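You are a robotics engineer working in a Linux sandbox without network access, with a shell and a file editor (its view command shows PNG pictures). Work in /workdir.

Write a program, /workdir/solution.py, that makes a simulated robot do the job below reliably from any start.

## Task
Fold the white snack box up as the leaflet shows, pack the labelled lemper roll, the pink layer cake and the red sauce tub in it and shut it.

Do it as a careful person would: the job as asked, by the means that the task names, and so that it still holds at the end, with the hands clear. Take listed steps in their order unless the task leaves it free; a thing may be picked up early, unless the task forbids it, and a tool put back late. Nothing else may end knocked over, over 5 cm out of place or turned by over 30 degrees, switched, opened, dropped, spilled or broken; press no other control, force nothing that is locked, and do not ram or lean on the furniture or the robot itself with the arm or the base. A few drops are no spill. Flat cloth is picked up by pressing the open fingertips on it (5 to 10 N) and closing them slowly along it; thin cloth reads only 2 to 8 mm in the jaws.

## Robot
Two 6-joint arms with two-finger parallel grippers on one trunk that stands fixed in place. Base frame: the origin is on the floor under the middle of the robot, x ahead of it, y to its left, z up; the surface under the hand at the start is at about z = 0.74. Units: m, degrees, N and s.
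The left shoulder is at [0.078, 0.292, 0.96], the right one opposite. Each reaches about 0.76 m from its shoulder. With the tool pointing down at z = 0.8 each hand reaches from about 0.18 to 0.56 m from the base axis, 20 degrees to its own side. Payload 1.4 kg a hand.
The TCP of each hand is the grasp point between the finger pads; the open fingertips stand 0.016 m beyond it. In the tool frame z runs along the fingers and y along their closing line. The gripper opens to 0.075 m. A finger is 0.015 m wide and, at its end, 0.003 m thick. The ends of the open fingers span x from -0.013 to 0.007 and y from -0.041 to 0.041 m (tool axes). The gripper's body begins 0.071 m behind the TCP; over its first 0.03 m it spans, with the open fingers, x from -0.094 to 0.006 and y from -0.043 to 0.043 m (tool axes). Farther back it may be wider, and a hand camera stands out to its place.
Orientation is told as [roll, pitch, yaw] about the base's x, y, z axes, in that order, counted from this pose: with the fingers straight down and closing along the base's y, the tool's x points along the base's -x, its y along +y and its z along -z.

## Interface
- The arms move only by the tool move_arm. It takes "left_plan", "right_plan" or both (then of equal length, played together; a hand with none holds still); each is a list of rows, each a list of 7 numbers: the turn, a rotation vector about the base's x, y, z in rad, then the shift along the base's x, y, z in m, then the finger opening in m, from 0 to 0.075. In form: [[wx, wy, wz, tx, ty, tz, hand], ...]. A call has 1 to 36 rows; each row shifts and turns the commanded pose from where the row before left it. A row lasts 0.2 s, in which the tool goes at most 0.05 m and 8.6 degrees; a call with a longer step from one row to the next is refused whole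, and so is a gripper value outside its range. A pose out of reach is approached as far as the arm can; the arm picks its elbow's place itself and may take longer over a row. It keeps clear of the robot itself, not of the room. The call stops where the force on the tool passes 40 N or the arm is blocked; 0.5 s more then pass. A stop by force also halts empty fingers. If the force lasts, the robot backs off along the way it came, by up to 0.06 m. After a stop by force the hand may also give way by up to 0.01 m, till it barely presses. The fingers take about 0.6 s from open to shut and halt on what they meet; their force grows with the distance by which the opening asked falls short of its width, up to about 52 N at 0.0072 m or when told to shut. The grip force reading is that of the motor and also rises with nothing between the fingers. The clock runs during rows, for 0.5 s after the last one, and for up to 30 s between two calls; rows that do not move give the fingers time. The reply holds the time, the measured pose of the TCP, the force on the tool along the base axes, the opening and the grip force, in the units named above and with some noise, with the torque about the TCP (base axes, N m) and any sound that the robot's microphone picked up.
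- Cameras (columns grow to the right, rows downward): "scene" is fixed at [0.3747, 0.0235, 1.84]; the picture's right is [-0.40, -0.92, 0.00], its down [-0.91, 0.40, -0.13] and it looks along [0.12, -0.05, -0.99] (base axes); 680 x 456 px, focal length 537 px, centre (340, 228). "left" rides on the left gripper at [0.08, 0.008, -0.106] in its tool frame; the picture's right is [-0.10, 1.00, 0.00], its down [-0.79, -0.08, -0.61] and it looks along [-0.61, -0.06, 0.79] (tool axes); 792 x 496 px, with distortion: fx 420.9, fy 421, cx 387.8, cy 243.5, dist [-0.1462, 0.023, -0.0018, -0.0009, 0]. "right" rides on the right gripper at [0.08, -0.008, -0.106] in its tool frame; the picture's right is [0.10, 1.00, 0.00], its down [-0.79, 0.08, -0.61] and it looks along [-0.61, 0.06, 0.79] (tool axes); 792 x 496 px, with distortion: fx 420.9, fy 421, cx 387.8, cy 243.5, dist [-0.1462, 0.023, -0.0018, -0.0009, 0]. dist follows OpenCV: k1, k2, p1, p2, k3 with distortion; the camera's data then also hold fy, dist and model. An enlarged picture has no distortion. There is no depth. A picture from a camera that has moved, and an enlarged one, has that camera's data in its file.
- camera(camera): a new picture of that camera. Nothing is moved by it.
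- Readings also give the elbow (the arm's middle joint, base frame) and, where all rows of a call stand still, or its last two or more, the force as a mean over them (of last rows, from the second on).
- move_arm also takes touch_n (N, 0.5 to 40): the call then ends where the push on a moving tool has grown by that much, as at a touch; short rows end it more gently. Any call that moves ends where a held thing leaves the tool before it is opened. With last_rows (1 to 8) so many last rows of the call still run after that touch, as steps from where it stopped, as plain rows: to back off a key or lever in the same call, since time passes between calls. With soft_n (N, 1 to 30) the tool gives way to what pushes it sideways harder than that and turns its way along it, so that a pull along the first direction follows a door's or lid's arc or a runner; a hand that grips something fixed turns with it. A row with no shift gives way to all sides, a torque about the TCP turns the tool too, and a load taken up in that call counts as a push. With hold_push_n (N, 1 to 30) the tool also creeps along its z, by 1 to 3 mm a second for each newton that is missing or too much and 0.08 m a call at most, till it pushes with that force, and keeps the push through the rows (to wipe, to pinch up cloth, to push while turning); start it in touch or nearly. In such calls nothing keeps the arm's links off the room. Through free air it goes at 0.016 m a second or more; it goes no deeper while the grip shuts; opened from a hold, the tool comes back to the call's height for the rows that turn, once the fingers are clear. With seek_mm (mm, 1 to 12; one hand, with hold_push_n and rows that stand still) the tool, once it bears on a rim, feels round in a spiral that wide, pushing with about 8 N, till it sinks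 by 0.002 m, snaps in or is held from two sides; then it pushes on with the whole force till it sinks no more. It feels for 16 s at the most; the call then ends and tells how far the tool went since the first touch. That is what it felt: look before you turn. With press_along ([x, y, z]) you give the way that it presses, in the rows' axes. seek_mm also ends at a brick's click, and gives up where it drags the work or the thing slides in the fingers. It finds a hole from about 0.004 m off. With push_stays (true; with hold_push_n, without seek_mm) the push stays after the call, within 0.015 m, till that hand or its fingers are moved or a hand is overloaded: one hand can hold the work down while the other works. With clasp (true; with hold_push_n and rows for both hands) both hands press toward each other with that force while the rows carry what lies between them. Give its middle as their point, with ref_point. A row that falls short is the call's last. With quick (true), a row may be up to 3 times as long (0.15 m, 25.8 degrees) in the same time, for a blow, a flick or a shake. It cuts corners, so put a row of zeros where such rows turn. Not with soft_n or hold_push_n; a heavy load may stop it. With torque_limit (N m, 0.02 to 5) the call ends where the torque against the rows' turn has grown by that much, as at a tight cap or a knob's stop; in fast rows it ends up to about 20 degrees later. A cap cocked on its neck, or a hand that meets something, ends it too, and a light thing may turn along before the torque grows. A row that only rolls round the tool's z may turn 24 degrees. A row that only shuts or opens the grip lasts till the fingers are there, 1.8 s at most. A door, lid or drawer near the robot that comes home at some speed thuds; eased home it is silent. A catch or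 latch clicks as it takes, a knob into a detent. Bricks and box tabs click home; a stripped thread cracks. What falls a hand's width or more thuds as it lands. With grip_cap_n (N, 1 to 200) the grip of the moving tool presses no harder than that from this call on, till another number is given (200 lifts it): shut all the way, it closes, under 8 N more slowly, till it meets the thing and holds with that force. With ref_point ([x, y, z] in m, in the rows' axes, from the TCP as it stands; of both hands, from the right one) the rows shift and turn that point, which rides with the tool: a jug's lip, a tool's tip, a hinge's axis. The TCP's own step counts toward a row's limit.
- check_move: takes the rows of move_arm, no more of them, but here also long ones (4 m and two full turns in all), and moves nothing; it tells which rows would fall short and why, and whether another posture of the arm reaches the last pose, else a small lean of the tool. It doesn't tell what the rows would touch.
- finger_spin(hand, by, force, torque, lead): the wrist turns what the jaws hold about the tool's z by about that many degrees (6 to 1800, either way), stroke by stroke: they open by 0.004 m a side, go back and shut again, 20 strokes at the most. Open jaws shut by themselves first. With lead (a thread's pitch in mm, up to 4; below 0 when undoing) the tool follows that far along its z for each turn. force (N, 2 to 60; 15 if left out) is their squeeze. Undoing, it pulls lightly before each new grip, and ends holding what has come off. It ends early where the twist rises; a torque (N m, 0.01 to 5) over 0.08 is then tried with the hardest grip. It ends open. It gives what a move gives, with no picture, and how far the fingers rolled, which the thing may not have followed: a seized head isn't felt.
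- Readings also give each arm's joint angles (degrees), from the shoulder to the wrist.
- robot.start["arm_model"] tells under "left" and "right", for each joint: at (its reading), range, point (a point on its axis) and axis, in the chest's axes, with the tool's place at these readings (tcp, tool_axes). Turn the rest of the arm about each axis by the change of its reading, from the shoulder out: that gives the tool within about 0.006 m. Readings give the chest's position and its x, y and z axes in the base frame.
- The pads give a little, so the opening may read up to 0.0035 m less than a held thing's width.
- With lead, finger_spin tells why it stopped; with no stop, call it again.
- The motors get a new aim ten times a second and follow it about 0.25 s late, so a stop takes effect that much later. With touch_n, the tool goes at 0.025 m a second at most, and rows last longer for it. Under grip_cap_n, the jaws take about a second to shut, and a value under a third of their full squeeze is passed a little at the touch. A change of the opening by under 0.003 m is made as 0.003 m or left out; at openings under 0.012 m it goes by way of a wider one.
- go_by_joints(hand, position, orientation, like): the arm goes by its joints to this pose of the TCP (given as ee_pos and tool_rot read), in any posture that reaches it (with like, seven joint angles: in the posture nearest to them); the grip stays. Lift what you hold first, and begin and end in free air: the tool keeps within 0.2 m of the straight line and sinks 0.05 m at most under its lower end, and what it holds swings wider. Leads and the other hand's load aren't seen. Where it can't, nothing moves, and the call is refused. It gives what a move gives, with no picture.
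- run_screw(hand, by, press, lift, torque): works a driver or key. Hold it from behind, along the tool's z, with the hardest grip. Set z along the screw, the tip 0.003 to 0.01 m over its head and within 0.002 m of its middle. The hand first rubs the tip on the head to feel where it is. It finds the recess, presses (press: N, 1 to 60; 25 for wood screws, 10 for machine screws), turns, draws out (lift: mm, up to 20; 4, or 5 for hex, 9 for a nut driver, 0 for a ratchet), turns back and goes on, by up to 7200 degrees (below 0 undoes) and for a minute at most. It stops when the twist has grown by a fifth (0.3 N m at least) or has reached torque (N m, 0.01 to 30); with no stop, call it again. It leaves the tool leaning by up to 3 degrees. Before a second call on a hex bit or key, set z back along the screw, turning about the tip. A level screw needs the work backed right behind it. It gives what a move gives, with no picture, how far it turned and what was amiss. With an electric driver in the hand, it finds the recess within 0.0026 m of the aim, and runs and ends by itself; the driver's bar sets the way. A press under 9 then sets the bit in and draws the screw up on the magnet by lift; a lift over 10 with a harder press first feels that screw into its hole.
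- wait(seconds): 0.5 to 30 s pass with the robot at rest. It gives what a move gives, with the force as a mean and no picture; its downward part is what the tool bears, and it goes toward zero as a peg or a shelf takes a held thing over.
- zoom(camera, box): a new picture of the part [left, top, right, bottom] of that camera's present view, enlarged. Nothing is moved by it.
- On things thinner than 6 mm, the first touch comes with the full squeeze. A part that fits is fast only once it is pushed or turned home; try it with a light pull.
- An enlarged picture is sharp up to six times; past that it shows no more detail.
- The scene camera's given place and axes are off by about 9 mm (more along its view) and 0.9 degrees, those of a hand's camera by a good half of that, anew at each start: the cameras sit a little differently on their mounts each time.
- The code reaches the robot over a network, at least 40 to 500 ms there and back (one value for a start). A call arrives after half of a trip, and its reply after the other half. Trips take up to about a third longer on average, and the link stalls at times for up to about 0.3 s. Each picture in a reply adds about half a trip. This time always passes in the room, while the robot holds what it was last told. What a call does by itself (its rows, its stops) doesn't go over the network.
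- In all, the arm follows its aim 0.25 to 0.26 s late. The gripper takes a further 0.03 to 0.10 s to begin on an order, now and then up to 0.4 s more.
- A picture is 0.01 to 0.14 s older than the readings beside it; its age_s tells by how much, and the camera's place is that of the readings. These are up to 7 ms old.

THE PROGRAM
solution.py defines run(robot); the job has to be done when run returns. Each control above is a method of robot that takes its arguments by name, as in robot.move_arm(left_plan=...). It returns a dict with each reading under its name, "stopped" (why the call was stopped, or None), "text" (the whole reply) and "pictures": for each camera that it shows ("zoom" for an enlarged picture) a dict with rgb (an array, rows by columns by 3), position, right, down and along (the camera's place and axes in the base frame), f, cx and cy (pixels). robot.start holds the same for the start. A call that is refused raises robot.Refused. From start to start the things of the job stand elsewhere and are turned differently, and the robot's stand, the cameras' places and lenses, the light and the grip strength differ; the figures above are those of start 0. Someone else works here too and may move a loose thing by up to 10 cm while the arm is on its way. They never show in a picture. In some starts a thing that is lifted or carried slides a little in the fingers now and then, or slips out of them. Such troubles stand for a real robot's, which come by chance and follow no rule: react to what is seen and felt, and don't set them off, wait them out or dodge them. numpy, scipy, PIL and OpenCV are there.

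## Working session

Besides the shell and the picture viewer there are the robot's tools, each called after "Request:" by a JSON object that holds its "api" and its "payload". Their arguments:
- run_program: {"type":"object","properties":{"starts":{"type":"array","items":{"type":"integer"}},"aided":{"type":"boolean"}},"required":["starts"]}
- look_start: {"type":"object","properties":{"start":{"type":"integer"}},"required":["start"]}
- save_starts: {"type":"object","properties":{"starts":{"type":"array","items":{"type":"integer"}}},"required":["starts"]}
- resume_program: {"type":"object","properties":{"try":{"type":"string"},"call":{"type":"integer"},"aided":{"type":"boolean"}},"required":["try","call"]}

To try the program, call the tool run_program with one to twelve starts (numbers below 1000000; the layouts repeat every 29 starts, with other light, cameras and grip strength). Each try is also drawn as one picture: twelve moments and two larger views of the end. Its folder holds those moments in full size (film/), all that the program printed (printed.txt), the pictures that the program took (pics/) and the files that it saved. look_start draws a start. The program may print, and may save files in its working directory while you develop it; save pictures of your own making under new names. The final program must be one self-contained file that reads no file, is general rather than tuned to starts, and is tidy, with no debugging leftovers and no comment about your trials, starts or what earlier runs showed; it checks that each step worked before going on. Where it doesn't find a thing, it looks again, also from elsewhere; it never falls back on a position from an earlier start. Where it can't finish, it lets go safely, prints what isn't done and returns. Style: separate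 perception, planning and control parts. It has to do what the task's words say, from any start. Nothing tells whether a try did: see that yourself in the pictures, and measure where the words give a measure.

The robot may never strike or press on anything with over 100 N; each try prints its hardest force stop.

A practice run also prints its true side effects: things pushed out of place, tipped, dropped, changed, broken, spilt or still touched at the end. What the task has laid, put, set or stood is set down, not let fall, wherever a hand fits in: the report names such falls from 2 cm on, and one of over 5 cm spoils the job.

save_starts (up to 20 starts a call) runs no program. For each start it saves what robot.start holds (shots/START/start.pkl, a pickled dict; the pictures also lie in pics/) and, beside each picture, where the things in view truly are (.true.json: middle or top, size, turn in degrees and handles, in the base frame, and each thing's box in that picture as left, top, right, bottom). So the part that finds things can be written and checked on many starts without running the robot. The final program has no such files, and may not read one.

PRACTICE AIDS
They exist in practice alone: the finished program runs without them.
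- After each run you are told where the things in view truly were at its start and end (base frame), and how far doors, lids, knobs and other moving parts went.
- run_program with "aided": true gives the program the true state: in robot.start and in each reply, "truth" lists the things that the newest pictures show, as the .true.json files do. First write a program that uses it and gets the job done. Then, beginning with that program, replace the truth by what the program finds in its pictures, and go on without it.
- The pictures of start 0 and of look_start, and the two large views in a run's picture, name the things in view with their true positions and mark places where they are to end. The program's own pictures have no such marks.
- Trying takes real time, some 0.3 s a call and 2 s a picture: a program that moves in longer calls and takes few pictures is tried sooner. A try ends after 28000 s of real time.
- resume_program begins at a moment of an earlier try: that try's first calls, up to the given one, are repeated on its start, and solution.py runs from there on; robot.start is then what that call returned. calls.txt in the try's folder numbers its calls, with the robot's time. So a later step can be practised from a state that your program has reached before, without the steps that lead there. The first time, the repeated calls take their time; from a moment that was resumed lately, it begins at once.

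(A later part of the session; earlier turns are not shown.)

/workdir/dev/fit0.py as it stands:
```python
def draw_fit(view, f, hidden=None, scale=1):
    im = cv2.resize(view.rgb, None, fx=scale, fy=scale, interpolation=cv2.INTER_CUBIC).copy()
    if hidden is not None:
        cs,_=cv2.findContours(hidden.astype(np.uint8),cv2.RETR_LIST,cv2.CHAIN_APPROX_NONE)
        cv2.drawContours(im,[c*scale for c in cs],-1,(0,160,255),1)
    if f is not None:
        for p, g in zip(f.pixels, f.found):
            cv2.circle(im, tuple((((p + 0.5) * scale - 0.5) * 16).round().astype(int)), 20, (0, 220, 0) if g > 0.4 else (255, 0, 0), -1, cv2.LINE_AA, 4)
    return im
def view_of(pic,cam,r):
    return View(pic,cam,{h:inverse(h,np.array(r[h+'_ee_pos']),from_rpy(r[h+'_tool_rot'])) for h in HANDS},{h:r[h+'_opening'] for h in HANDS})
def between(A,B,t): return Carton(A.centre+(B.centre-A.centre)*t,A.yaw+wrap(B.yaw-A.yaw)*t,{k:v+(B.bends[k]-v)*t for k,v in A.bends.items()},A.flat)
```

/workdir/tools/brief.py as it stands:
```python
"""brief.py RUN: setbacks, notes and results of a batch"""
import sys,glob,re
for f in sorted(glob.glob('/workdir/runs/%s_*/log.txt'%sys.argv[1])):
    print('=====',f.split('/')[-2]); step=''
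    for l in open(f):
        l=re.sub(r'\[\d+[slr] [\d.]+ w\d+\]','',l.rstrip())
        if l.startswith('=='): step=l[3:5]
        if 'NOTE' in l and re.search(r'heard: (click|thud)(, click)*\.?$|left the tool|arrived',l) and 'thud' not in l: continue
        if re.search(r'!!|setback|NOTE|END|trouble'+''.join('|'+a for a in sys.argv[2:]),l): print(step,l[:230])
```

```bash
cd /workdir && python3 tools/brief.py 082 gripped 'set down' | grep -v '^ *$' | cut -c1-210 | sed -n 1,140p
```

```text
===== 082_start58
1  #33 gripped cake at [569 293] err(1,5,-0) z0 tilt0 open [28.2, 75.0]
1  #35 set down cake at [570 321] err(0,-23,-22) z0 tilt0 open [28.2, 75.0]
1  #45 gripped  tub at [ 407 -314] err(11,6,0) z0 tilt0 open [75.0, 45.3]
1  #47 set down  tub at [ 352 -359] err(66,51,0) z0 tilt1 open [75.0, 45.3]
8    NOTE 164 stopped in row 1 (right hand): the force on the tool passed its limit at 40 N (the readings are from after the stop); the commanded pose is now the measured one
9    NOTE 186 stopped in row 2 (left hand): the force on the tool passed its limit at 40 N (the readings are from after the stop); the commanded pose is now the measured one
11 #206 gripped roll at [337 284] err(3,4,1) z0 tilt1 open [32.1, 75.0]
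11 #210 set down roll at [432  42] err(-92,246,-59) z4 tilt5 open [31.9, 75.0]
12 #223 gripped cake at [570 322] err(0,8,1) z0 tilt0 open [28.6, 75.0]
12 #227 set down cake at [436  -7] err(134,337,-5) z3 tilt0 open [28.6, 75.0]
13 #242 gripped  tub at [ 352 -360] err(12,3,0) z0 tilt0 open [74.8, 45.5]
13 #246 set down  tub at [436 -54] err(-72,-303,0) z3 tilt0 roll at [432  45] err(5,8,4) z3 tilt0 cake at [435  -7] err(6,7,1) z3 tilt0 open [74.8, 45.5]
17 END ok | front=89.2 back=91.2? lid=91.0? flap=88.6? fe+=89.5 be+=89.6? o+=89.6 r+=88.0 i+=91.3 w+=91.4 fe-=89.5 be-=89.6 o-=89.6 r-=88.1 i-=91.3 w-=91.1
===== 082_start59
1  #35 gripped roll at [362 315] err(7,6,1) z0 tilt0 open [34.0, 74.9]
1  #37 set down roll at [358 358] err(11,-37,86) z0 tilt0 open [34.0, 74.9]
1  !! pick:2005 < move:2042 < move_aside:2068 < park:2061
1  #44 setback: the layer cake is not where it was box d(-9,-9,-1) |
1  #54 gripped cake at [565 242] err(4,10,0) z0 tilt0 open [29.0, 74.9]
1  #56 set down cake at [574 322] err(-5,-70,-81) z0 tilt0 open [29.0, 74.9]
1  #66 gripped  tub at [ 417 -350] err(17,8,0) z0 tilt0 open [74.9, 45.9]
1  #68 set down  tub at [ 394 -409] err(40,67,0) z0 tilt0 open [74.9, 45.9]
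9    NOTE 207 stopped in row 1 (right hand): the force on the tool passed its limit at 40 N (the readings are from after the stop); the commanded pose is now the measured one
11 #226 gripped roll at [358 359] err(6,9,2) z0 tilt0 open [33.3, 74.6]
11 #230 set down roll at [435  36] err(-71,332,44) z3 tilt1 open [33.3, 74.6]
12 #243 gripped cake at [574 322] err(2,12,1) z0 tilt0 open [29.0, 74.6]
12 #247 set down cake at [434 -12] err(142,346,1) z3 tilt0 open [29.0, 74.6]
13 #261 gripped  tub at [ 394 -408] err(21,6,0) z0 tilt0 open [74.9, 45.5]
13 #265 set down  tub at [434 -60] err(-19,-342,0) z3 tilt0 roll at [436  37] err(8,5,2) z3 tilt0 cake at [436 -13] err(9,7,0) z3 tilt0 open [74.9, 45.5]
17 END ok | front=89.2 back=91.2? lid=91.0? flap=88.6? fe+=89.5 be+=89.6? o+=89.6 r+=88.0 i+=91.4 w+=92.6 fe-=89.5 be-=89.6 o-=89.6 r-=87.5 i-=91.8 w-=92.8
===== 082_start60
1  #34 gripped roll at [628 178] err(-11,-1,-1) z0 tilt0 open [33.1, 74.9]
1  #36 set down roll at [598 328] err(19,-151,-36) z0 tilt0 open [33.5, 74.9]
11 #205 gripped roll at [598 328] err(-9,0,0) z1 tilt4 open [32.0, 74.9]
11 #209 set down roll at [453  46] err(136,282,-3) z4 tilt5 open [32.0, 74.9]
12 #222 gripped open [28.1, 74.9]
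12 #226 set down cake at [459  -2] err(-88,355,-68) z3 tilt0 open [28.1, 74.9]
13 #239 gripped  tub at [ 540 -434] err(-11,-2,0) z0 tilt0 open [74.9, 45.4]
13 #243 set down  tub at [459 -51] err(70,-385,0) z3 tilt1 roll at [454  46] err(-12,2,2) z3 tilt0 cake at [460  -2] err(-12,1,0) z3 tilt0 open [74.9, 45.4]
17 END ok | front=89.2 back=91.1? lid=91.1? flap=88.6? fe+=89.5 be+=89.6? o+=89.6 r+=88.4 i+=91.0 w+=90.2 fe-=89.5 be-=89.6 o-=89.6 r-=87.4 i-=92.0 w-=91.2
===== 082_start61
1  #33 gripped roll at [461 320] err(-6,-7,-1) z0 tilt0 open [30.9, 75.0]
1  #34 trouble roll at [387 327] err(68,-14,-59) z0 tilt0 open [33.3, 75.0]
1  !! check_grip:2019 < carry:2023 < move:2047 < move_aside:2068 < park:2061
1  #34 setback: the lemper roll is not in the fingers box d(-10,10,1) |
1  #45 gripped roll at [385 329] err(-4,-4,-1) z0 tilt0 open [32.1, 75.0]
1  !! check_grip:2019 < pick:2011 < move:2042 < move_aside:2068 < park:2061
1  #45 setback: the lemper roll is not in the fingers box d(-10,10,1) |
1  #55 gripped roll at [384 331] err(-5,-3,-1) z0 tilt0 open [32.1, 75.0]
1  #57 set down roll at [369 321] err(10,7,-2) z0 tilt1 open [32.3, 75.0]
1  #69 gripped cake at [231 195] err(-21,-0,-1) z0 tilt0 open [75.0, 28.4]
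1  #71 set down cake at [288 267] err(-78,-72,27) z0 tilt0 open [75.0, 28.4]
11 #246 gripped roll at [367 322] err(-2,-4,-0) z0 tilt0 open [33.0, 75.0]
11 !! check_grip:2019 < pick:2011 < move:2042 < pack:2087 < <lambda>:2385
11 #246 setback: the lemper roll is not in the fingers box d(-9,14,1) |
11 #257 gripped roll at [367 324] err(-3,-5,-0) z1 tilt4 open [31.3, 75.0]
11 !! check_grip:2019 < pick:2011 < move:2042 < pack:2087 < <lambda>:2385
11 #257 setback: the lemper roll is not in the fingers box d(-9,14,1) |
11 #268 gripped roll at [366 326] err(-3,-5,-1) z1 tilt4 open [32.1, 75.0]
11 #272 set down roll at [454  53] err(-91,268,22) z4 tilt5 open [32.1, 75.0]
12 #284 gripped cake at [281 263] err(-4,-3,-2) z0 tilt0 open [29.2, 75.0]
12 #288 set down cake at [457   5] err(-180,255,84) z3 tilt0 open [29.2, 75.0]
13 #300 gripped  tub at [ 331 -390] err(-20,-16,0) z0 tilt0 open [75.0, 45.2]
13 #304 set down  tub at [458 -44] err(-147,-362,0) z3 tilt1 roll at [456  53] err(-15,-5,-4) z3 tilt0 cake at [460   4] err(-16,-9,-4) z3 tilt0 open [75.0, 45.2]
17 END ok | front=89.2? back=91.2? lid=91.0? flap=88.6? fe+=89.5 be+=89.6 o+=89.6 r+=87.6 i+=91.8 w+=92.2 fe-=89.5 be-=89.6 o-=89.6 r-=88.3 i-=91.0 w-=92.2
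===== 082_start62
1  #38 gripped roll at [506 129] err(12,-10,-1) z0 tilt0 open [32.8, 75.0]
1  !! check_grip:2019 < pick:2011 < move:2042 < move_aside:2068 < park:2061
1  #38 setback: the lemper roll is not in the fingers l(-190,-210,18)F(-0,0,-0)o33 box d(1,-10,2) |
1  #49 gripped roll at [506 127] err(12,-10,-1) z0 tilt0 open [32.8, 75.0]
1  #51 set down roll at [555 343] err(-37,-226,1) z0 tilt0 open [32.6, 75.0]
1  #61 gripped cake at [650 200] err(11,-16,-2) z0 tilt0 open [29.3, 75.0]
1  #63 set down cake at [556 439] err(105,-255,-38) z0 tilt0 open [29.3, 75.0]
11 #233 gripped roll at [555 343] err(17,-14,-1) z1 tilt6 open [32.2, 74.8]
11 #237 set down roll at [429  55] err(143,274,-7) z4 tilt6 open [32.2, 74.8]
12 #263 gripped cake at [556 438] err(17,-15,-2) z0 tilt0 open [29.5, 74.8]
12 #267 set down cake at [435   6] err(138,417,4) z3 tilt0 open [29.5, 74.8]
13 #284 gripped  tub at [ 350 -476] err(-4,-11,0) z0 tilt0 open [75.0, 45.9]
13 #288 set down  tub at [437 -42] err(-91,-445,0) z3 tilt0 open [75.0, 46.1]
17 END ok | front=89.2 back=91.2? lid=91.0? flap=88.6? fe+=89.5 be+=89.5? o+=89.6 r+=87.2 i+=92.2 w+=90.2 fe-=89.5 be-=89.6 o-=89.6 r-=88.1 i-=91.3 w-=91.3
===== 082_start66
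1  #37 gripped roll at [390 160] err(-2,-3,-0) z0 tilt0 open [33.3, 74.9]
1  #39 set down roll at [363 363] err(25,-206,17) z0 tilt0 open [33.3, 74.9]
1  #51 gripped cake at [448  79] err(-3,-3,-1) z0 tilt0 open [29.4, 74.9]
1  !! check_grip:2019 < pick:2011 < move:2042 < move_aside:2068 < park:2061
1  #51 setback: the layer cake is not in the fingers l(-232,104,16)F(0,0,-0)o29 r(242,-78,189)F(-0,0,1)o75 box d(-2,2,0) |
1  #62 gripped cake at [448  79] err(-3,-3,0) z0 tilt0 open [29.0, 74.9]
1  !! check_grip:2019 < pick:2011 < move:2042 < move_aside:2068 < park:2061
1  #62 setback: the layer cake is not in the fingers l(-230,106,18)F(-0,-0,-0)o29 r(242,-78,189)F(-0,0,1)o75 box d(-2,2,0) |
1  #72 gripped cake at [448  79] err(-4,-4,-1) z0 tilt0 open [28.3, 74.9]
1  !! check_grip:2019 < pick:2011 < move:2042 < move_aside:2068 < park:2061
1  #72 setback: the layer cake is not in the fingers l(-231,104,16)F(-0,-0,0)o28 r(242,-78,189)F(-0,0,1)o75 box d(-2,2,0) |
1  #82 gripped cake at [448  78] err(-3,-2,-1) z0 tilt0 open [29.0, 74.9]
1  !! check_grip:2019 < pick:2011 < move:2042 < move_aside:2068 < park:2061
1  #82 setback: the layer cake is not in the fingers l(-231,103,17)F(0,0,-0)o29 r(242,-78,189)F(-0,0,1)o75 box d(-2,2,0) |
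1  !! check_grip:2019 < pick:2011 < move:2042 < move_aside:2068 < park:2061 < persist:1837 < make_room:2072 < lay_out:2116
1  #84 setback: the layer cake is not in the fingers r(242,-78,189)F(-0,0,1)o75 box d(-2,2,0) |
1  #95 gripped cake at [448  77] err(-3,-2,-0) z0 tilt0 open [28.3, 74.9]
1  #97 set down cake at [573 333] err(-128,-258,-32) z0 tilt0 open [28.0, 74.9]
8    NOTE 247 stopped in row 1 (left hand): the force on the tool passed its limit at 40 N (the readings are from after the stop); the commanded pose is now the measured one
9    NOTE 269 stopped in row 2 (right hand): the force on the tool passed its limit at 40 N (the readings are from after the stop); the commanded pose is now the measured one
11 #288 gripped roll at [362 364] err(4,-1,-0) z0 tilt0 open [33.3, 74.9]
11 #292 set down roll at [445  46] err(-79,317,41) z4 tilt3 open [33.3, 74.9]
12 #304 gripped cake at [573 335] err(-1,-5,-0) z0 tilt0 open [28.3, 74.9]
12 !! check_grip:2019 < pick:2011 < move:2042 < pack:2087 < <lambda>:2385
12 #304 setback: the layer cake is not in the fingers box d(-4,3,-0) |
12 #315 gripped cake at [573 334] err(-1,-5,-3) z0 tilt0 open [29.0, 74.9]
12 !! check_grip:2019 < pick:2011 < move:2042 < pack:2087 < <lambda>:2385
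12 #315 setback: the layer cake is not in the fingers box d(-4,4,-0) |
12 #326 gripped cake at [573 336] err(-0,-7,-1) z0 tilt0 open [28.3, 74.9]
12 !! check_grip:2019 < pick:2011 < move:2042 < pack:2087 < <lambda>:2385
12 #326 setback: the layer cake is not in the fingers box d(-4,4,-0) |
12 #337 gripped cake at [572 338] err(1,-9,-0) z0 tilt0 open [28.0, 74.9]
12 !! check_grip:2019 < pick:2011 < move:2042 < pack:2087 < <lambda>:2385
12 #337 setback: the layer cake is not in the fingers box d(-4,4,-0) |
12 !! check_grip:2019 < pick:2011 < move:2042 < pack:2087 < <lambda>:2385 Setback('the layer cake is not in the fingers')
12 END FAILED in 12 pack the layer cake at call 339: Setback('the layer cake is not in the fingers') | front=89.7? back=89.2? flap=1.2? fe+=89.5 be+=89.5 o+=89.6 r+=89.7 i+=89.7 w+=1.3 fe-=89.5 be-=89.5? o-=89.
===== 082_start78
1  #34 gripped roll at [553 339] err(-3,2,0) z0 tilt0 open [33.2, 75.2]
1  #35 trouble roll at [576 333] err(-26,8,59) z0 tilt0 open [32.8, 75.2]
1  !! check_grip:2019 < carry:2023 < move:2047 < move_aside:2068 < park:2061
1  #35 setback: the lemper roll is not in the fingers box d(0,1,0) |
1  #47 gripped cake at [464 275] err(-2,1,-0) z0 tilt0 open [28.4, 75.2]
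1  #49 set down cake at [367 279] err(95,-3,-16) z0 tilt0 open [28.4, 75.2]
8    NOTE 180 stopped in row 2 (right hand): the force on the tool passed its limit at 40 N (the readings are from after the stop); the commanded pose is now the measured one
11 #217 gripped roll at [577 334] err(-2,0,1) z1 tilt6 open [31.2, 75.2]
11 #220 trouble roll at [438  48] err(137,286,-6) z3 tilt0 open [34.4, 75.2]
11 !! check_grip:2019 < carry:2023 < move:2047 < pack:2087 < <lambda>:2385
11 #220 setback: the lemper roll is not in the fingers l(-52,1,24)F(0,0,-1)o34 box d(1,2,0) |
12 #248 gripped cake at [368 280] err(-5,1,0) z0 tilt0 open [28.8, 75.2]
12 #252 set down cake at [446  -2] err(-83,283,-42) z3 tilt0 open [28.8, 75.2]
13 #264 gripped  tub at [ 489 -519] err(4,1,0) z0 tilt0 open [74.8, 45.6]
13 #268 set down  tub at [441 -52] err(52,-466,0) z3 tilt0 roll at [438  47] err(1,-2,5) z3 tilt0 open [74.8, 45.6]
17 END ok | front=89.2 back=91.2? lid=91.0? flap=88.6? fe+=89.5 be+=89.6? o+=89.6 r+=88.3 i+=91.0 w+=91.6 fe-=89.5 be-=89.6 o-=89.6 r-=88.4 i-=90.9 w-=91.4
===== 082_start81
1  #34 gripped roll at [455 274] err(7,1,1) z0 tilt0 open [33.5, 75.0]
1  #36 set down roll at [357 365] err(105,-90,-35) z0 tilt0 open [33.5, 75.0]
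1  #47 gripped cake at [618 223] err(9,-3,-0) z0 tilt0 open [28.7, 75.0]
1  #49 set down cake at [581 333] err(46,-113,-62) z0 tilt0 open [28.6, 75.0]
```

```bash
cd /workdir && python3 tools/brief.py 082 gripped 'set down' | grep -v '^ *$' | cut -c1-210 | sed -n 141,200p; grep -n "class Snack" -A48 src/b_model.py; grep -n "class SnackGrip\|class Grip" -A75 src/d_plan.py
```

```text
1  #60 gripped  tub at [ 488 -347] err(2,-3,0) z0 tilt0 open [74.6, 45.5]
1  #62 set down  tub at [ 494 -417] err(-4,67,0) z0 tilt1 open [74.6, 45.5]
11 #235 gripped roll at [357 364] err(8,-0,0) z0 tilt2 open [32.8, 75.0]
11 #239 set down roll at [448  45] err(-83,319,37) z4 tilt5 open [32.7, 75.0]
12 #267 gripped cake at [582 333] err(5,-1,0) z0 tilt0 open [28.4, 75.0]
12 #271 set down cake at [448  -3] err(139,335,-2) z3 tilt0 open [28.4, 75.0]
13 #283 gripped  tub at [ 495 -417] err(-0,-2,0) z0 tilt0 open [75.0, 46.0]
13 #287 set down  tub at [485 -30] err(10,-389,0) z48 tilt18 roll at [493 141] err(-35,-98,-10) z3 tilt0 cake at [498  93] err(-43,-96,-3) z3 tilt0 open [75.0, 44.5]
17 END ok | front=89.2 back=91.1? lid=91.1? flap=88.6? fe+=89.5 be+=89.5? o+=89.6 r+=89.6 i+=89.7 w+=92.2 fe-=89.5 be-=89.6 o-=89.6 r-=88.3 i-=91.1 w-=91.8
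===== 082_start82
1  #37 gripped roll at [509 155] err(9,-16,-2) z0 tilt0 open [32.5, 74.9]
1  #39 set down roll at [559 349] err(-41,-210,80) z0 tilt1 open [32.5, 74.9]
1  #52 gripped cake at [688  39] err(-14,-25,-0) z0 tilt0 open [74.6, 28.6]
1  #55 set down cake at [ 423 -456] err(251,470,61) z0 tilt0 open [74.6, 28.3]
8    NOTE 195 stopped in row 1 (left hand): the force on the tool passed its limit at 40 N (the readings are from after the stop); the commanded pose is now the measured one
11 #232 gripped roll at [559 349] err(14,-25,-3) z0 tilt0 open [34.3, 74.9]
11 !! play:1676 < follow:1640 < set_down:2027 < move:2052 < pack:2087 < <lambda>:2385
11 #236 setback: stopped in row 1 (left hand): the held thing left the tool; the commanded pose is now the measured one l(-48,1,25)F(0,0,0)o34 box d(-20,-2,2) |
12 #257 gripped cake at [ 423 -455] err(-18,-24,-3) z0 tilt0 open [74.9, 29.4]
12 !! check_grip:2019 < pick:2011 < move:2042 < pack:2087 < <lambda>:2385
12 #257 setback: the layer cake is not in the fingers box d(-20,-2,2) |
12 #269 gripped cake at [ 423 -455] err(-17,-21,-3) z0 tilt0 open [74.9, 28.1]
12 !! check_grip:2019 < pick:2011 < move:2042 < pack:2087 < <lambda>:2385
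12 #269 setback: the layer cake is not in the fingers box d(-20,-2,2) |
12 #280 gripped cake at [ 423 -453] err(-16,-23,-3) z0 tilt0 open [74.9, 29.1]
12 !! check_grip:2019 < pick:2011 < move:2042 < pack:2087 < <lambda>:2385
12 #280 setback: the layer cake is not in the fingers box d(-20,-2,2) |
12 #291 gripped cake at [ 424 -452] err(-16,-24,-3) z0 tilt0 open [74.9, 28.1]
12 !! check_grip:2019 < pick:2011 < move:2042 < pack:2087 < <lambda>:2385
12 #291 setback: the layer cake is not in the fingers box d(-20,-2,2) |
12 !! check_grip:2019 < pick:2011 < move:2042 < pack:2087 < <lambda>:2385 Setback('the layer cake is not in the fingers')
12 END FAILED in 12 pack the layer cake at call 293: Setback('the layer cake is not in the fingers') | front=89.2? back=89.1? fe+=89.5? be+=89.5 o+=89.6? r+=90.2 i+=89.1 w+=1.1 fe-=89.5? be-=89.5? o-=89.6 r-=89
===== 082_start85
1  #33 gripped roll at [467 205] err(8,-6,-1) z0 tilt0 open [33.8, 75.0]
1  #35 set down roll at [356 285] err(119,-86,-81) z0 tilt0 open [33.8, 75.0]
1  #45 gripped open [28.3, 75.0]
1  #47 set down cake at [562 335] err(-60,-34,72) z0 tilt1 open [28.3, 75.0]
11 #209 gripped roll at [357 285] err(10,-5,-1) z0 tilt1 open [34.9, 75.0]
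11 #213 set down roll at [439  53] err(-72,227,20) z4 tilt3 open [34.9, 75.0]
12 #240 gripped cake at [562 335] err(10,-11,-2) z0 tilt0 open [28.1, 75.0]
12 #244 set down cake at [442   3] err(130,321,-7) z3 tilt1 open [28.1, 75.0]
13 #258 gripped  tub at [ 527 -486] err(-16,-16,0) z0 tilt0 open [75.0, 45.4]
13 #262 set down  tub at [445 -47] err(66,-455,0) z3 tilt1 cake at [442   3] err(4,-8,-1) z3 tilt0 open [75.0, 45.4]
17 END ok | front=89.2 back=91.1? lid=91.0? flap=88.6 fe+=89.5? be+=89.6? o+=89.6 r+=88.4 i+=90.9 w+=91.7 fe-=89.5 be-=89.6 o-=89.6 r-=90.5 i-=88.8 w-=92.3
165:class Snack:
166-    """Shape and colours of a thing to pack, how far it may be squeezed (m), and where it stands."""
167-
168-    def __init__(self, name, body, face, colour, face_colour, squeeze, foot=0 * Z, yaw=0.0):
169-        self.name, self.body, self.face, self.colour, self.face_colour = name, body, face, colour, face_colour
170-        self.squeeze, self.foot, self.yaw = squeeze, foot, yaw
171-
172-    @property
173-    def size(self):
174-        return np.ptp(self.body, axis=0) * MM
175-
176-    @property
177-    def round(self):
178-        return abs(self.size[0] - self.size[1]) < MM
179-
180-    def at(self, foot, yaw):
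181-        return Snack(**{**vars(self), 'foot': np.array(foot, float), 'yaw': yaw})
182-
183-    def placed(self, points):
184-        return points * MM @ rot_z(np.radians(self.yaw)).T + self.foot
185-
186-    def points(self):
187-        return piece_points([self.placed(self.body)])
188-
189-
190-SNACKS = [Snack('lemper roll', np.vstack([prism(oblong(38, 60), 7, 27), prism(oblong(26, 58), 0, 34)]),
191-                prism(oblong(29, 56), 34), 'green', 'pale', 0.005),
192-          Snack('layer cake', prism(oblong(32, 60), 0, 22), prism(oblong(32, 60), 22), 'pink', 'pink', 0.003),
193-          Snack('sauce tub', np.vstack([prism(disc(47), 22, 26), prism(disc(40), 0)]), prism(disc(36), 26), 'red', 'pale', 0.005)]
194-
195-
196-# ----------------------------------------------------------------------------
197-# The robot's shape, as convex pieces given by their corners
198-# ----------------------------------------------------------------------------
199-def cuboid(xs, ys, zs):
200-    return np.array([(x, y, z) for x in xs for y in ys for z in zs], float)
201-
202-
203-def piece_points(pieces):
204-    """Corners of convex pieces and points on the lines between them."""
205-    return np.vstack([(c[:, None] * t + c[::3] * (1 - t)).reshape(-1, 3) for c in pieces for t in (0.2, 0.5, 0.8)] + pieces)
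206-
207-
208-def rod(a, b, radius):
209-    axis = unit(b - a)
210-    u = unit(np.cross(axis, X if abs(axis[0]) < 0.7 else Y))
211-    ring = np.array([cosd(t) * u + sind(t) * np.cross(axis, u) for t in range(0, 360, 45)]) * radius
212-    return np.vstack([a + ring, b + ring])
213-
546:class Grip:
547-    """How a hand has a snack: its heading from the snack's length, its lean that way, its tilt across it,
548-    and how far it stays short of the snack's middle."""
549-
550-    def __init__(self, hand, heading, lean, tilt=0.0, short=0.0):
551-        self.hand, self.heading, self.lean, self.tilt, self.short = hand, heading, lean, tilt, short
552-
553-    def width(self, snack):
554-        return snack.size[int(not snack.round and abs(sind(self.heading)) > 0.75)]
555-
556-    def aim(self, snack, spare):
557-        """The aim on a snack, with the fingers `spare` wider than it."""
558-        ahead = turn(Z, snack.yaw + self.heading) @ Y
559-        axes = turn(ahead, self.tilt) @ tool_frame(pointing(ahead, self.lean), x=-ahead)
560-        height = 0.0165 + 0.03 * abs(sind(self.tilt))
561-        return Aim(snack.foot + height * Z - self.short * ahead, axes, float(np.clip(self.width(snack) + spare, 0, OPEN)), GRASP)
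562-
563-    def approach(self, snack):
564-        aim = self.aim(snack, 0.036)
565-        return [aim.withdrawn(d) for d in (HOVER, HOVER / 2, 0)]
566-
567-    def carry(self, stations):
568-        """Aims through places of the snack; the wrist turns the way that its range allows."""
569-        def roll(snack):
570-            return wrap(snack.yaw + self.heading + 90 - bearing(snack.foot - SHOULDER[self.hand]))
571-
572-        aims = []
573-        for a, b in zip(stations, stations[1:]):
574-            count = 1 + int(max(np.linalg.norm(b.foot - a.foot) / 0.045, abs(roll(b) - roll(a)) / 25))
575-            for share in np.linspace(0, 1, count + 1)[1:]:
576-                foot = a.foot + share * (b.foot - a.foot)
577-                yaw = roll(a) + share * (roll(b) - roll(a)) + bearing(foot - SHOULDER[self.hand]) - 90 - self.heading
578-                aims.append((a.at(foot, yaw), self.aim(a.at(foot, yaw), -a.squeeze)))
579-        return aims
580-
581-    def can_carry(self, stations, obstacles):
582-        carried = self.carry(stations)
583-        return (feasible(self.hand, [aim for _, aim in carried], obstacles, 0.001) and
584-                all(gap([snack.placed(snack.body)], obstacles, 0.004) >= 0.004 for snack, _ in carried[:-1]))
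585-
586-
587-def lifted(snack, height):
588-    return snack.at(vec(*snack.foot[:2], TABLE + height), snack.yaw)
589-
590-
591-def hands_for(snack):
592-    return sorted(HANDS, key=lambda hand: np.linalg.norm(snack.foot - SHOULDER[hand]))
593-
594-
595-def packing_grips(snack, obstacles):
596-    """The grips on a snack that will also fit into the box, each with its slot."""
597-    for hand in hands_for(snack):
598-        for slot in SLOTS[snack.name]:
599-            handy = bearing(outward(hand, snack.foot)) - 90 - snack.yaw
600-            for heading in ([handy + d for d in (0, 30, -30, 60, -60, 90, -90)] if snack.round else (0, 180)):
601-                grip = Grip(hand, heading, *slot[3:])
602-                if feasible(hand, grip.approach(snack), obstacles):
603-                    yield grip, slot[:3]
604-
605-
606-def plan_packing(snack, carton, obstacles):
607-    """A grip and the snack's stations: low to the box, up, over its wall and down into the snack's slot."""
608-    for grip, (x, y, heading) in packing_grips(snack, obstacles):
609-        yaw = carton.yaw + heading - grip.heading
610-        end = [snack.at(carton.at(x, y - 20, 80), yaw), snack.at(carton.at(x, y - 8, 40), yaw), snack.at(carton.at(x, y, 3), yaw)]
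611-        for beside in (snack.at(carton.at(-165 * SIDE[grip.hand], -25), yaw), snack):
612-            for height in (0.015, 0.048):
613-                stations = [snack, lifted(snack, height), lifted(beside, height), lifted(beside, 0.08)] + end
614-                if grip.can_carry(stations, obstacles):
615-                    return grip, stations
616-    return None
617-
618-
619-def any_grips(snack, obstacles):
620-    """All grips that reach a snack, the squarest first."""
621-    headings = ([(h, 0) for h in range(0, 360, 30)] if snack.round else
```

```bash
cd /workdir && ls runs/082_start62; sed -n 1,5p runs/082_start62/calls.txt | cut -c1-600; sed -n '36,40p' runs/082_start62/calls.txt | cut -c1-900; cat dev/H.py | head -80
```

```text
0.pkl
1.pkl
10.pkl
11.pkl
12.pkl
13.pkl
14.pkl
15.pkl
16.pkl
17.pkl
2.pkl
3.pkl
4.pkl
5.pkl
6.pkl
7.pkl
8.pkl
9.pkl
calls.txt
film
film.png
fit01.jpg
fit02.jpg
fit03.jpg
fit04.jpg
fit05.jpg
fit06.jpg
fit07.jpg
fit08.jpg
fit09.jpg
fit10.jpg
fit11.jpg
fit12.jpg
fit13.jpg
fit14.jpg
fit15.jpg
fit16.jpg
fit17.jpg
fit18.jpg
fit19.jpg
fit20.jpg
fit21.jpg
fit22.jpg
fit23.jpg
fit24.jpg
fit25.jpg
fit26.jpg
fit27.jpg
fit28.jpg
fit29.jpg
fit30.jpg
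fit31.jpg
fit32.jpg
fit33.jpg
fit34.jpg
fit35.jpg
fit36.jpg
fit37.jpg
fit38.jpg
fit39.jpg
fit40.jpg
fit41.jpg
fit42.jpg
fit43.jpg
fit44.jpg
fit45.jpg
fit46.jpg
fit47.jpg
fit48.jpg
fit49.jpg
fit50.jpg
fit51.jpg
fit52.jpg
fit53.jpg
fit54.jpg
fit55.jpg
fit56.jpg
fit57.jpg
fit58.jpg
fit59.jpg
fit60.jpg
fit61.jpg
fit62.jpg
fit63.jpg
fit64.jpg
fit65.jpg
fit66.jpg
fit67.jpg
log.txt
map.png
pics
printed.txt
solution.py
1 2.1 s move_arm
2 2.2 s camera
3 2.7 s zoom
4 6.5 s move_arm
5 7.3 s go_by_joints
36 45.9 s move_arm
37 47.0 s move_arm
38 47.8 s move_arm
39 50.5 s move_arm
40 53.6 s move_arm
"""harness for experiments on the simulator"""
import pickle,sys,time
from core import *
import core
from PIL import Image
np.set_printoptions(precision=1,suppress=True,linewidth=200)
exec(open('/workdir/dev/fit0.py').read())
SHORT={'front wall':'front','back wall':'back','lid':'lid','tuck flap':'flap'}
for w,s in (('right',1),('left',-1)):
    for a,b in (('front ear',)*2,('back ear',)*2,('outer wall','outer'),('wall top','rim'),('inner wall','inner'),('lid wing','wing')): SHORT[w+' '+a]=(b,s)
def tag(k): return k if isinstance(k,str) else ''.join(w[0] for w in k[0].split())+'+-'[k[1]<0]
class Spy:
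    def __init__(s,robot,n=0,start=None,true=None,box=None):
        s.r=robot; s.n=n; s.start=robot.start if start is None else start; s.true=true or {}; s.box=box; s.things={}; s.Refused=robot.Refused; s.log=[]; s.take(robot.start)
    def take(s,r):
        s.seen=set()
        for t in r.get('truth',()):
            if 'now' in t: s.true[SHORT[t['name'][16:]]]=t['now']; s.seen.add(SHORT[t['name'][16:]])
            elif t['name']=='white snack box': s.box=t
            else: s.things[t['name']]=t
    def __getattr__(s,name):
        def call(**k):
            s.n+=1; r=getattr(s.r,name)(**k); s.take(r)
            if 'left_ee_pos' in r:
                s.time=r['time_s']
                for l in r['text'].split('\n'):
                    if not l.startswith(('left_','right_','chest','time','stops so far','left joints','right joints')): print('  NOTE',s.n,l[:200])
            return r
        return call
    def angles(s,*keys): return ' '.join('%s=%.1f%s'%(tag(k),s.true[k],'' if k in s.seen else '?') for k in (keys or CREASES) if k in s.true and (keys or abs(s.true[k])>0.7))
    def place(s): return 'box %s yaw %s tilt %s'%((np.array(s.box['centre'])*1e3).round().astype(int),s.box['yaw'],s.box['tilt']) if s.box else ''
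class Lab:
    def __init__(s,robot,mark=None):
        if mark:
            m=pickle.load(open(f'/workdir/marks/{mark}.pkl','rb')); s.spy=Spy(robot,m['n'],m['start'],m['true'],m['box']); s.E=m['E']; vars(s.E).setdefault('flat','base'); s.extra=m['extra']
            s.J=Job(s.spy); s.A=s.J.arms; s.I=s.J.eyes; s.J.estimate=s.A.estimate=s.I.estimate=s.E; vars(s.A).update(m['A']); vars(s.J).update(m.get('J',{}))
        else:
            s.spy=Spy(robot); s.J=Job(s.spy); s.E=s.J.estimate; s.A=s.J.arms; s.I=s.J.eyes; s.extra={}
        s.k=0; s.keys=(); s.last={}; s.J.note=s.note
    def mark(s,name):
        pickle.dump(dict(n=s.spy.n,start=s.spy.start,true=s.spy.true,box=s.spy.box,E=s.E,extra=s.extra,J={k:v for k,v in vars(s.J).items() if k not in('robot','estimate','arms','eyes','note')},A={k:v for k,v in vars(s.A).items() if k not in('robot','estimate')}),open(f'/workdir/marks/{name}.pkl','wb')); print('MARK',name,s.spy.n)
    def show(s,text='',*keys,hands=HANDS):
        C=s.E.carton(); out=''
        for h in hands:
            a=s.A.actual(h); out+=' %s %s F%s'%(h[0],C.local(a.point),a.force@C.axes)
        print('#%d %s%s | %s'%(s.spy.n,text,out,s.spy.angles(*keys)))
    def note(s,text):
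        ch=[k for k in CREASES if k in s.spy.true and abs(s.spy.true[k]-s.last.get(k,0))>0.6]; s.last.update({k:s.spy.true[k] for k in ch}); C=s.E.carton(); out=''
        for h in HANDS:
            a=s.A.actual(h); p=C.local(a.point)
            if np.abs(p).max()<260: out+=' %s(%d,%d,%d)F(%.0f,%.0f,%.0f)o%.0f'%(h[0],*p.round(),*(a.force@C.axes),s.A.opening(h)*1e3)
        b=s.spy.box; e='' if not b else ' box d(%.0f,%.0f,%.0f)%s'%(*C.local(np.array(b['centre']))[:2],wrap(b['yaw']-C.yaw),' tilt%d'%b['tilt'] if b['tilt'] else '')
        print('#%d %s%s%s | %s'%(s.spy.n,text,out,e,s.spy.angles(*ch) if ch else ''))
    def cheat(s,spread=0.7):
        for k,v in s.spy.true.items(): s.E.expect_bend(k,v,spread)
    def keep(s,view,fit=None):
        s.k+=1; Image.fromarray(draw_fit(view,fit,s.E.robot_cover(view))).save('fit%02d.png'%s.k)
    def report(s):
        C=s.E.carton(); print('   est',(C.centre[:2]*1e3),round(C.yaw,1),s.spy.place(),'|',' '.join('%s=%.1f'%(tag(k),v) for k,v in C.bends.items() if abs(v)>0.7))
    def expect(s,C):
        s.E.flat=C.flat; s.E.expect_place(C.centre,C.yaw,0.01,2)
        for k,v in C.bends.items(): s.E.expect_bend(k,v,2)
        return C
    def sync(s,C=None):
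        """true bends, place by the camera"""
        s.I.view('scene'); s.cheat(); 
        if s.spy.box: s.E.expect_place(np.array(s.spy.box['centre']),s.spy.box['yaw'],0.01,2)
        v=s.I.close_up(carton_points(s.E.carton())); s.cheat(); f=s.I.refine(v,least=0.3); s.keep(v,f); print('   fit',f and round(f.score,2),end=''); s.report(); return s.E.carton()

def frame(C,head,lean,roll):
    d=lambda a:C.axes@vec(cosd(a),sind(a),0)
    z=pointing(d(head),lean); R=turn(np.cross(-Z,z)/max(np.linalg.norm(np.cross(-Z,z)),1e-9),lean)
    return tool_frame(z,x=R@d(roll))
```

```bash
cd /workdir && for d in runs/07[89]_* runs/08[01]_*; do echo "== $d"; grep -v "^MARK\|^==\|looked\|seen\|snacks" $d/log.txt | sed 's/\[[0-9]*[slr] [0-9.]* w[0-9]*\]//g' | cut -c1-170 | head -42; done; diff /tmp/src077/g_job.py src/g_job.py | head -60
```

```text
== runs/078_start52
   t512.2 o33.4 g3.0 [563. 347. 757.] 96.0 1 [0.038, 0.06, 0.034] [ 8.3  1.1 -1.6]
#222 gripped roll at [563 347] err(8,-0,-0) z0 tilt1 open [33.4, 74.5]
   t513.8 o33.4 g2.7 [545. 325. 768.] 98.0 1 [0.038, 0.06, 0.034] [ 9.2  2.6 -0.9]
   t515.4 o33.4 g3.3 [512. 284. 768.] 97.0 1 [0.038, 0.06, 0.034] [ 8.9  2.7 -1.7]
   t517.0 o33.4 g2.8 [482. 244. 769.] 95.0 1 [0.038, 0.06, 0.034] [ 8.   3.1 -1.6]
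   t518.6 o33.4 g2.3 [450. 203. 770.] 93.0 1 [0.038, 0.06, 0.034] [ 7.8  2.1 -1.9]
   t520.2 o33.4 g3.5 [420. 160. 769.] 90.0 1 [0.038, 0.06, 0.034] [ 8.4  2.1 -1.2]
   t522.4 o33.4 g3.5 [419. 160. 811.] 90.0 1 [0.038, 0.06, 0.034] [ 7.2  1.3 -0.8]
   t524.0 o33.4 g3.0 [421. 134. 838.] 90.0 1 [0.038, 0.06, 0.034] [ 6.2  0.9 -1.9]
   t525.6 o33.4 g2.8 [422.  83. 837.] 90.0 1 [0.038, 0.06, 0.034] [ 6.5  1.  -0.9]
   t527.3 o33.4 g3.3 [425.  44. 824.] 90.0 1 [0.038, 0.06, 0.034] [ 6.7  1.5 -0.4]
   t528.9 o33.4 g3.1 [437.  40. 773.] 90.0 1 [0.038, 0.06, 0.034] [ 8.8  0.8 -0.7]
   t529.9 o33.4 g2.6 [439.  41. 760.] 90.0 2 [0.038, 0.06, 0.034] [ 9.4  1.  -1.3]
   t531.1 o33.4 g2.6 [440.  40. 760.] 90.0 2 [0.038, 0.06, 0.034] [ 8.9  0.2 -1.2]
#235 set down roll at [440  40] err(131,307,6) z3 tilt2 open [33.4, 74.5]
END ok | front=89.2? back=89.2? flap=1.3? fe+=89.5 be+=89.5 o+=89.6 r+=88.8 i+=90.5 w+=1.2 fe-=89.5 be-=89.5? o-=89.6 r-=89.6 i-=89.7 w-=1.4
== runs/079_start37
   t545.5 o28.6 g3.4 [572. 334. 751.] -87.0 0 [0.032, 0.06, 0.022] [-0.4  6.7  6.2]
#253 gripped cake at [572 334] err(-2,-8,-1) z0 tilt0 open [28.6, 75.0]
   t547.2 o28.6 g3.3 [547. 315. 760.] -89.0 1 [0.032, 0.06, 0.022] [0.8 5.9 6.5]
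   t548.8 o28.6 g3.1 [512. 271. 761.] -87.0 1 [0.032, 0.06, 0.022] [-0.3  5.5  6.4]
   t550.3 o28.6 g2.6 [476. 226. 760.] -85.0 1 [0.032, 0.06, 0.022] [0.4 3.2 7.2]
   t551.9 o28.6 g2.9 [440. 182. 760.] -84.0 2 [0.032, 0.06, 0.022] [-1.   4.2  8.3]
   t552.9 o28.6 g2.9 [431. 171. 760.] -84.0 1 [0.032, 0.06, 0.022] [-1.   3.9  8.3]
   t554.9 o28.6 g2.8 [431. 171. 803.] -84.0 1 [0.032, 0.06, 0.022] [-2.3  3.2  8. ]
   t556.5 o28.6 g2.8 [434. 144. 829.] -84.0 0 [0.032, 0.06, 0.022] [-2.9  4.   7.5]
   t558.0 o28.6 g3.0 [435.  90. 829.] -84.0 1 [0.032, 0.06, 0.022] [-4.   3.9  8.4]
   t559.6 o28.6 g3.2 [438.  36. 829.] -84.0 1 [0.032, 0.06, 0.022] [-3.   3.3  8.6]
   t561.2 o28.6 g2.6 [446.   4. 803.] -84.0 1 [0.032, 0.06, 0.022] [-3.1  2.4  8.4]
   t562.7 o28.6 g3.5 [458.   4. 754.] -84.0 0 [0.032, 0.06, 0.022] [-2.9  2.8  8.8]
   t563.7 o28.6 g3.1 [458.   4. 754.] -84.0 0 [0.032, 0.06, 0.022] [-2.5  3.3  8.9]
#266 set down cake at [458   4] err(112,322,-4) z3 tilt0 open [28.6, 75.0]
END ok | front=89.3? back=89.2? flap=1.0? fe+=89.5 be+=89.5 o+=89.6 r+=89.6 i+=89.8 w+=1.3 fe-=89.5 be-=89.5? o-=89.6 r-=89.3 i-=90.1 w-=1.4
== runs/080_start52
   5/5 t511.7 o30.8 g4.3 [563. 347. 758.] 96.0 5 [0.038, 0.06, 0.034] [11.   1.3 -1.4]
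#222 gripped roll at [563 347] err(8,0,-0) z1 tilt5 open [30.8, 74.5]
   20/20 t516.6 o30.8 g4.4 [418. 161. 768.] 90.0 6 [0.038, 0.06, 0.034] [10.8  1.4 -0.4]
   21/21 t522.1 o30.8 g4.8 [438.  41. 761.] 90.0 6 [0.038, 0.06, 0.034] [10.6  0.5 -0.3]
   1/1 t523.1 o30.8 g4.3 [438.  41. 761.] 90.0 6 [0.038, 0.06, 0.034] [10.9  0.5 -0.4]
#226 set down roll at [438  41] err(133,306,6) z4 tilt6 open [30.8, 74.5]
END ok | front=89.3 back=89.2? flap=1.3? fe+=89.5 be+=89.5? o+=89.6 r+=88.8 i+=90.5 w+=1.2 fe-=89.5? be-=89.5 o-=89.6 r-=89.6 i-=89.7 w-=1.4
== runs/081_start52
#222 gripped roll at [563 347] err(8,-0,1) z0 tilt1 open [33.4, 74.5]
lemper roll cap: o33.4 g3.3
  ask 42.0 o40.5 [0.0, 0.1, 0.1]
  ask 36.0 o35.7 [1.3, 1.6, 2.0]
  NOTE 234 stopped in row 3 (left hand): the held thing left the tool; the commanded pose is now the measured one
  ask 35.0 o34.5 [2.0, 2.2, 2.4]
  NOTE 240 stopped in row 2 (left hand): the held thing left the tool; the commanded pose is now the measured one
  ask 34.0 o33.8 [2.8, 2.8, 3.2]
  ask 33.0 o33.4 [3.1, 2.8, 2.8]
  NOTE 251 stopped in row 2 (left hand): the held thing left the tool; the commanded pose is now the measured one
  ask 32.0 o31.5 [4.3, 4.2, 4.5]
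  ask 31.0 o31.3 [4.3, 4.7, 4.8]
  NOTE 262 stopped in row 5 (left hand): the held thing left the tool; the commanded pose is now the measured one
  ask 30.0 o29.0 [5.8, 5.2, 4.9]
  NOTE 268 stopped in row 5 (left hand): the held thing left the tool; the commanded pose is now the measured one
  ask 34.0 o34.0 [1.3, 1.5, 2.0]
  NOTE 274 stopped in row 5 (left hand): the held thing left the tool; the commanded pose is now the measured one
  ask 29.0 o27.8 [5.8, 6.1, 5.8]
  NOTE 280 stopped in row 3 (left hand): the held thing left the tool; the commanded pose is now the measured one
  ask 34.0 o34.0 [0.4, 0.3, 0.2]
  NOTE 286 stopped in row 5 (left hand): the held thing left the tool; the commanded pose is now the measured one
  ask 27.0 o26.0 [6.0, 6.3, 7.4]
  ask 34.0 o35.7 [0.1, 0.1, 0.1]
#307 gripped cake at [565 440] err(7,1,-0) z0 tilt0 open [28.5, 74.5]
layer cake cap: o28.5 g3.3
  ask 36.0 o35.4 [0.0, 0.1, 0.1]
  ask 30.0 o29.2 [2.2, 3.0, 2.8]
  NOTE 319 stopped in row 3 (left hand): the held thing left the tool; the commanded pose is now the measured one
  ask 29.0 o29.2 [2.7, 2.8, 2.1]
  NOTE 325 stopped in row 2 (left hand): the held thing left the tool; the commanded pose is now the measured one
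  ask 28.0 o27.1 [5.9, 5.7, 6.0]
  ask 27.0 o27.4 [4.5, 5.1, 5.0]
  NOTE 336 stopped in row 4 (left hand): the held thing left the tool; the commanded pose is now the measured one
  ask 26.0 o25.5 [0.3, 0.4, 0.5]
  ask 25.0 o24.8 [0.6, 1.3, 0.4]
  ask 24.0 o23.2 [2.5, 2.5, 2.1]
  ask 28.0 o29.2 [0.1, 0.1, 0.0]
  NOTE 357 stopped in row 3 (left hand): the held thing left the tool; the commanded pose is now the measured one
  ask 23.0 o23.0 [3.1, 2.7, 2.7]
  ask 28.0 o28.1 [0.1, 0.0, 0.1]
  ask 21.0 o21.6 [5.9, 5.3, 5.2]
  ask 28.0 o27.6 [0.1, 0.0, 0.1]
119a120,121
>         if self.carton.bends['back'] > 45:
>             self.estimate.doubt_bends(['lid', 'flap', ('wing', 1), ('wing', -1)], 1)
187c189
<             seen, score = self.eyes.spot(self.eyes.view(hand), snack)
---
>             seen, score = self.eyes.spot(self.eyes.view(hand), snack, in_place=True)
195c197
<         arms.follow({hand: [grip.aim(snack, -OPEN)] * 5}, grip_cap_n=snack.squeeze)
---
>         arms.follow({hand: [grip.aim(snack, -snack.squeeze)] * 7}, grip_cap_n=4.5)
201c203
<         return -0.009 < self.arms.opening(grip.hand) - grip.width(snack) < 0.012
---
>         return self.arms.grip_force(grip.hand) > 0.8 and self.arms.opening(grip.hand) < grip.width(snack) + 0.012
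208,209c210
<         aims = [aim.but(opening=0.0) for _, aim in grip.carry(stations)]
<         self.arms.follow({grip.hand: aims}, pace=0.015, holding=True)
---
>         self.arms.follow({grip.hand: [aim for _, aim in grip.carry(stations)]}, pace=0.015, holding=True)
223c224
<             self.arms.aim[grip.hand] = now
---
>             self.arms.aim[grip.hand] = now.but(opening=way[0][1].opening)
449c450
<         arms.follow({holder: [hold.relaxed(), hold.relaxed().turned(carton.at(-pivot * side, 0), carton.axes[:, 1], -6 * side)]})
---
>         arms.follow({holder: [hold.relaxed(), hold.relaxed().turned(carton.at(-pivot * side, 0), carton.axes[:, 1], -8 * side)]})
454a456,457
>         if self.eyes.shows_card(np.array([carton.at(side * x, y) for x in (150, 220) for y in (-45, 45)])):
>             raise Setback('the finger missed the edge of a side wall')
462a466,467
>         if arms.opening(hand) < 0.005:
>             raise Setback('a side wall is not between the fingers')
491c496
<         self.check_bend(self.eyes.view(hand), 'flap', 40, 100)
---
>         self.check_bend(self.eyes.box_view(), 'flap', 40, 100)
```

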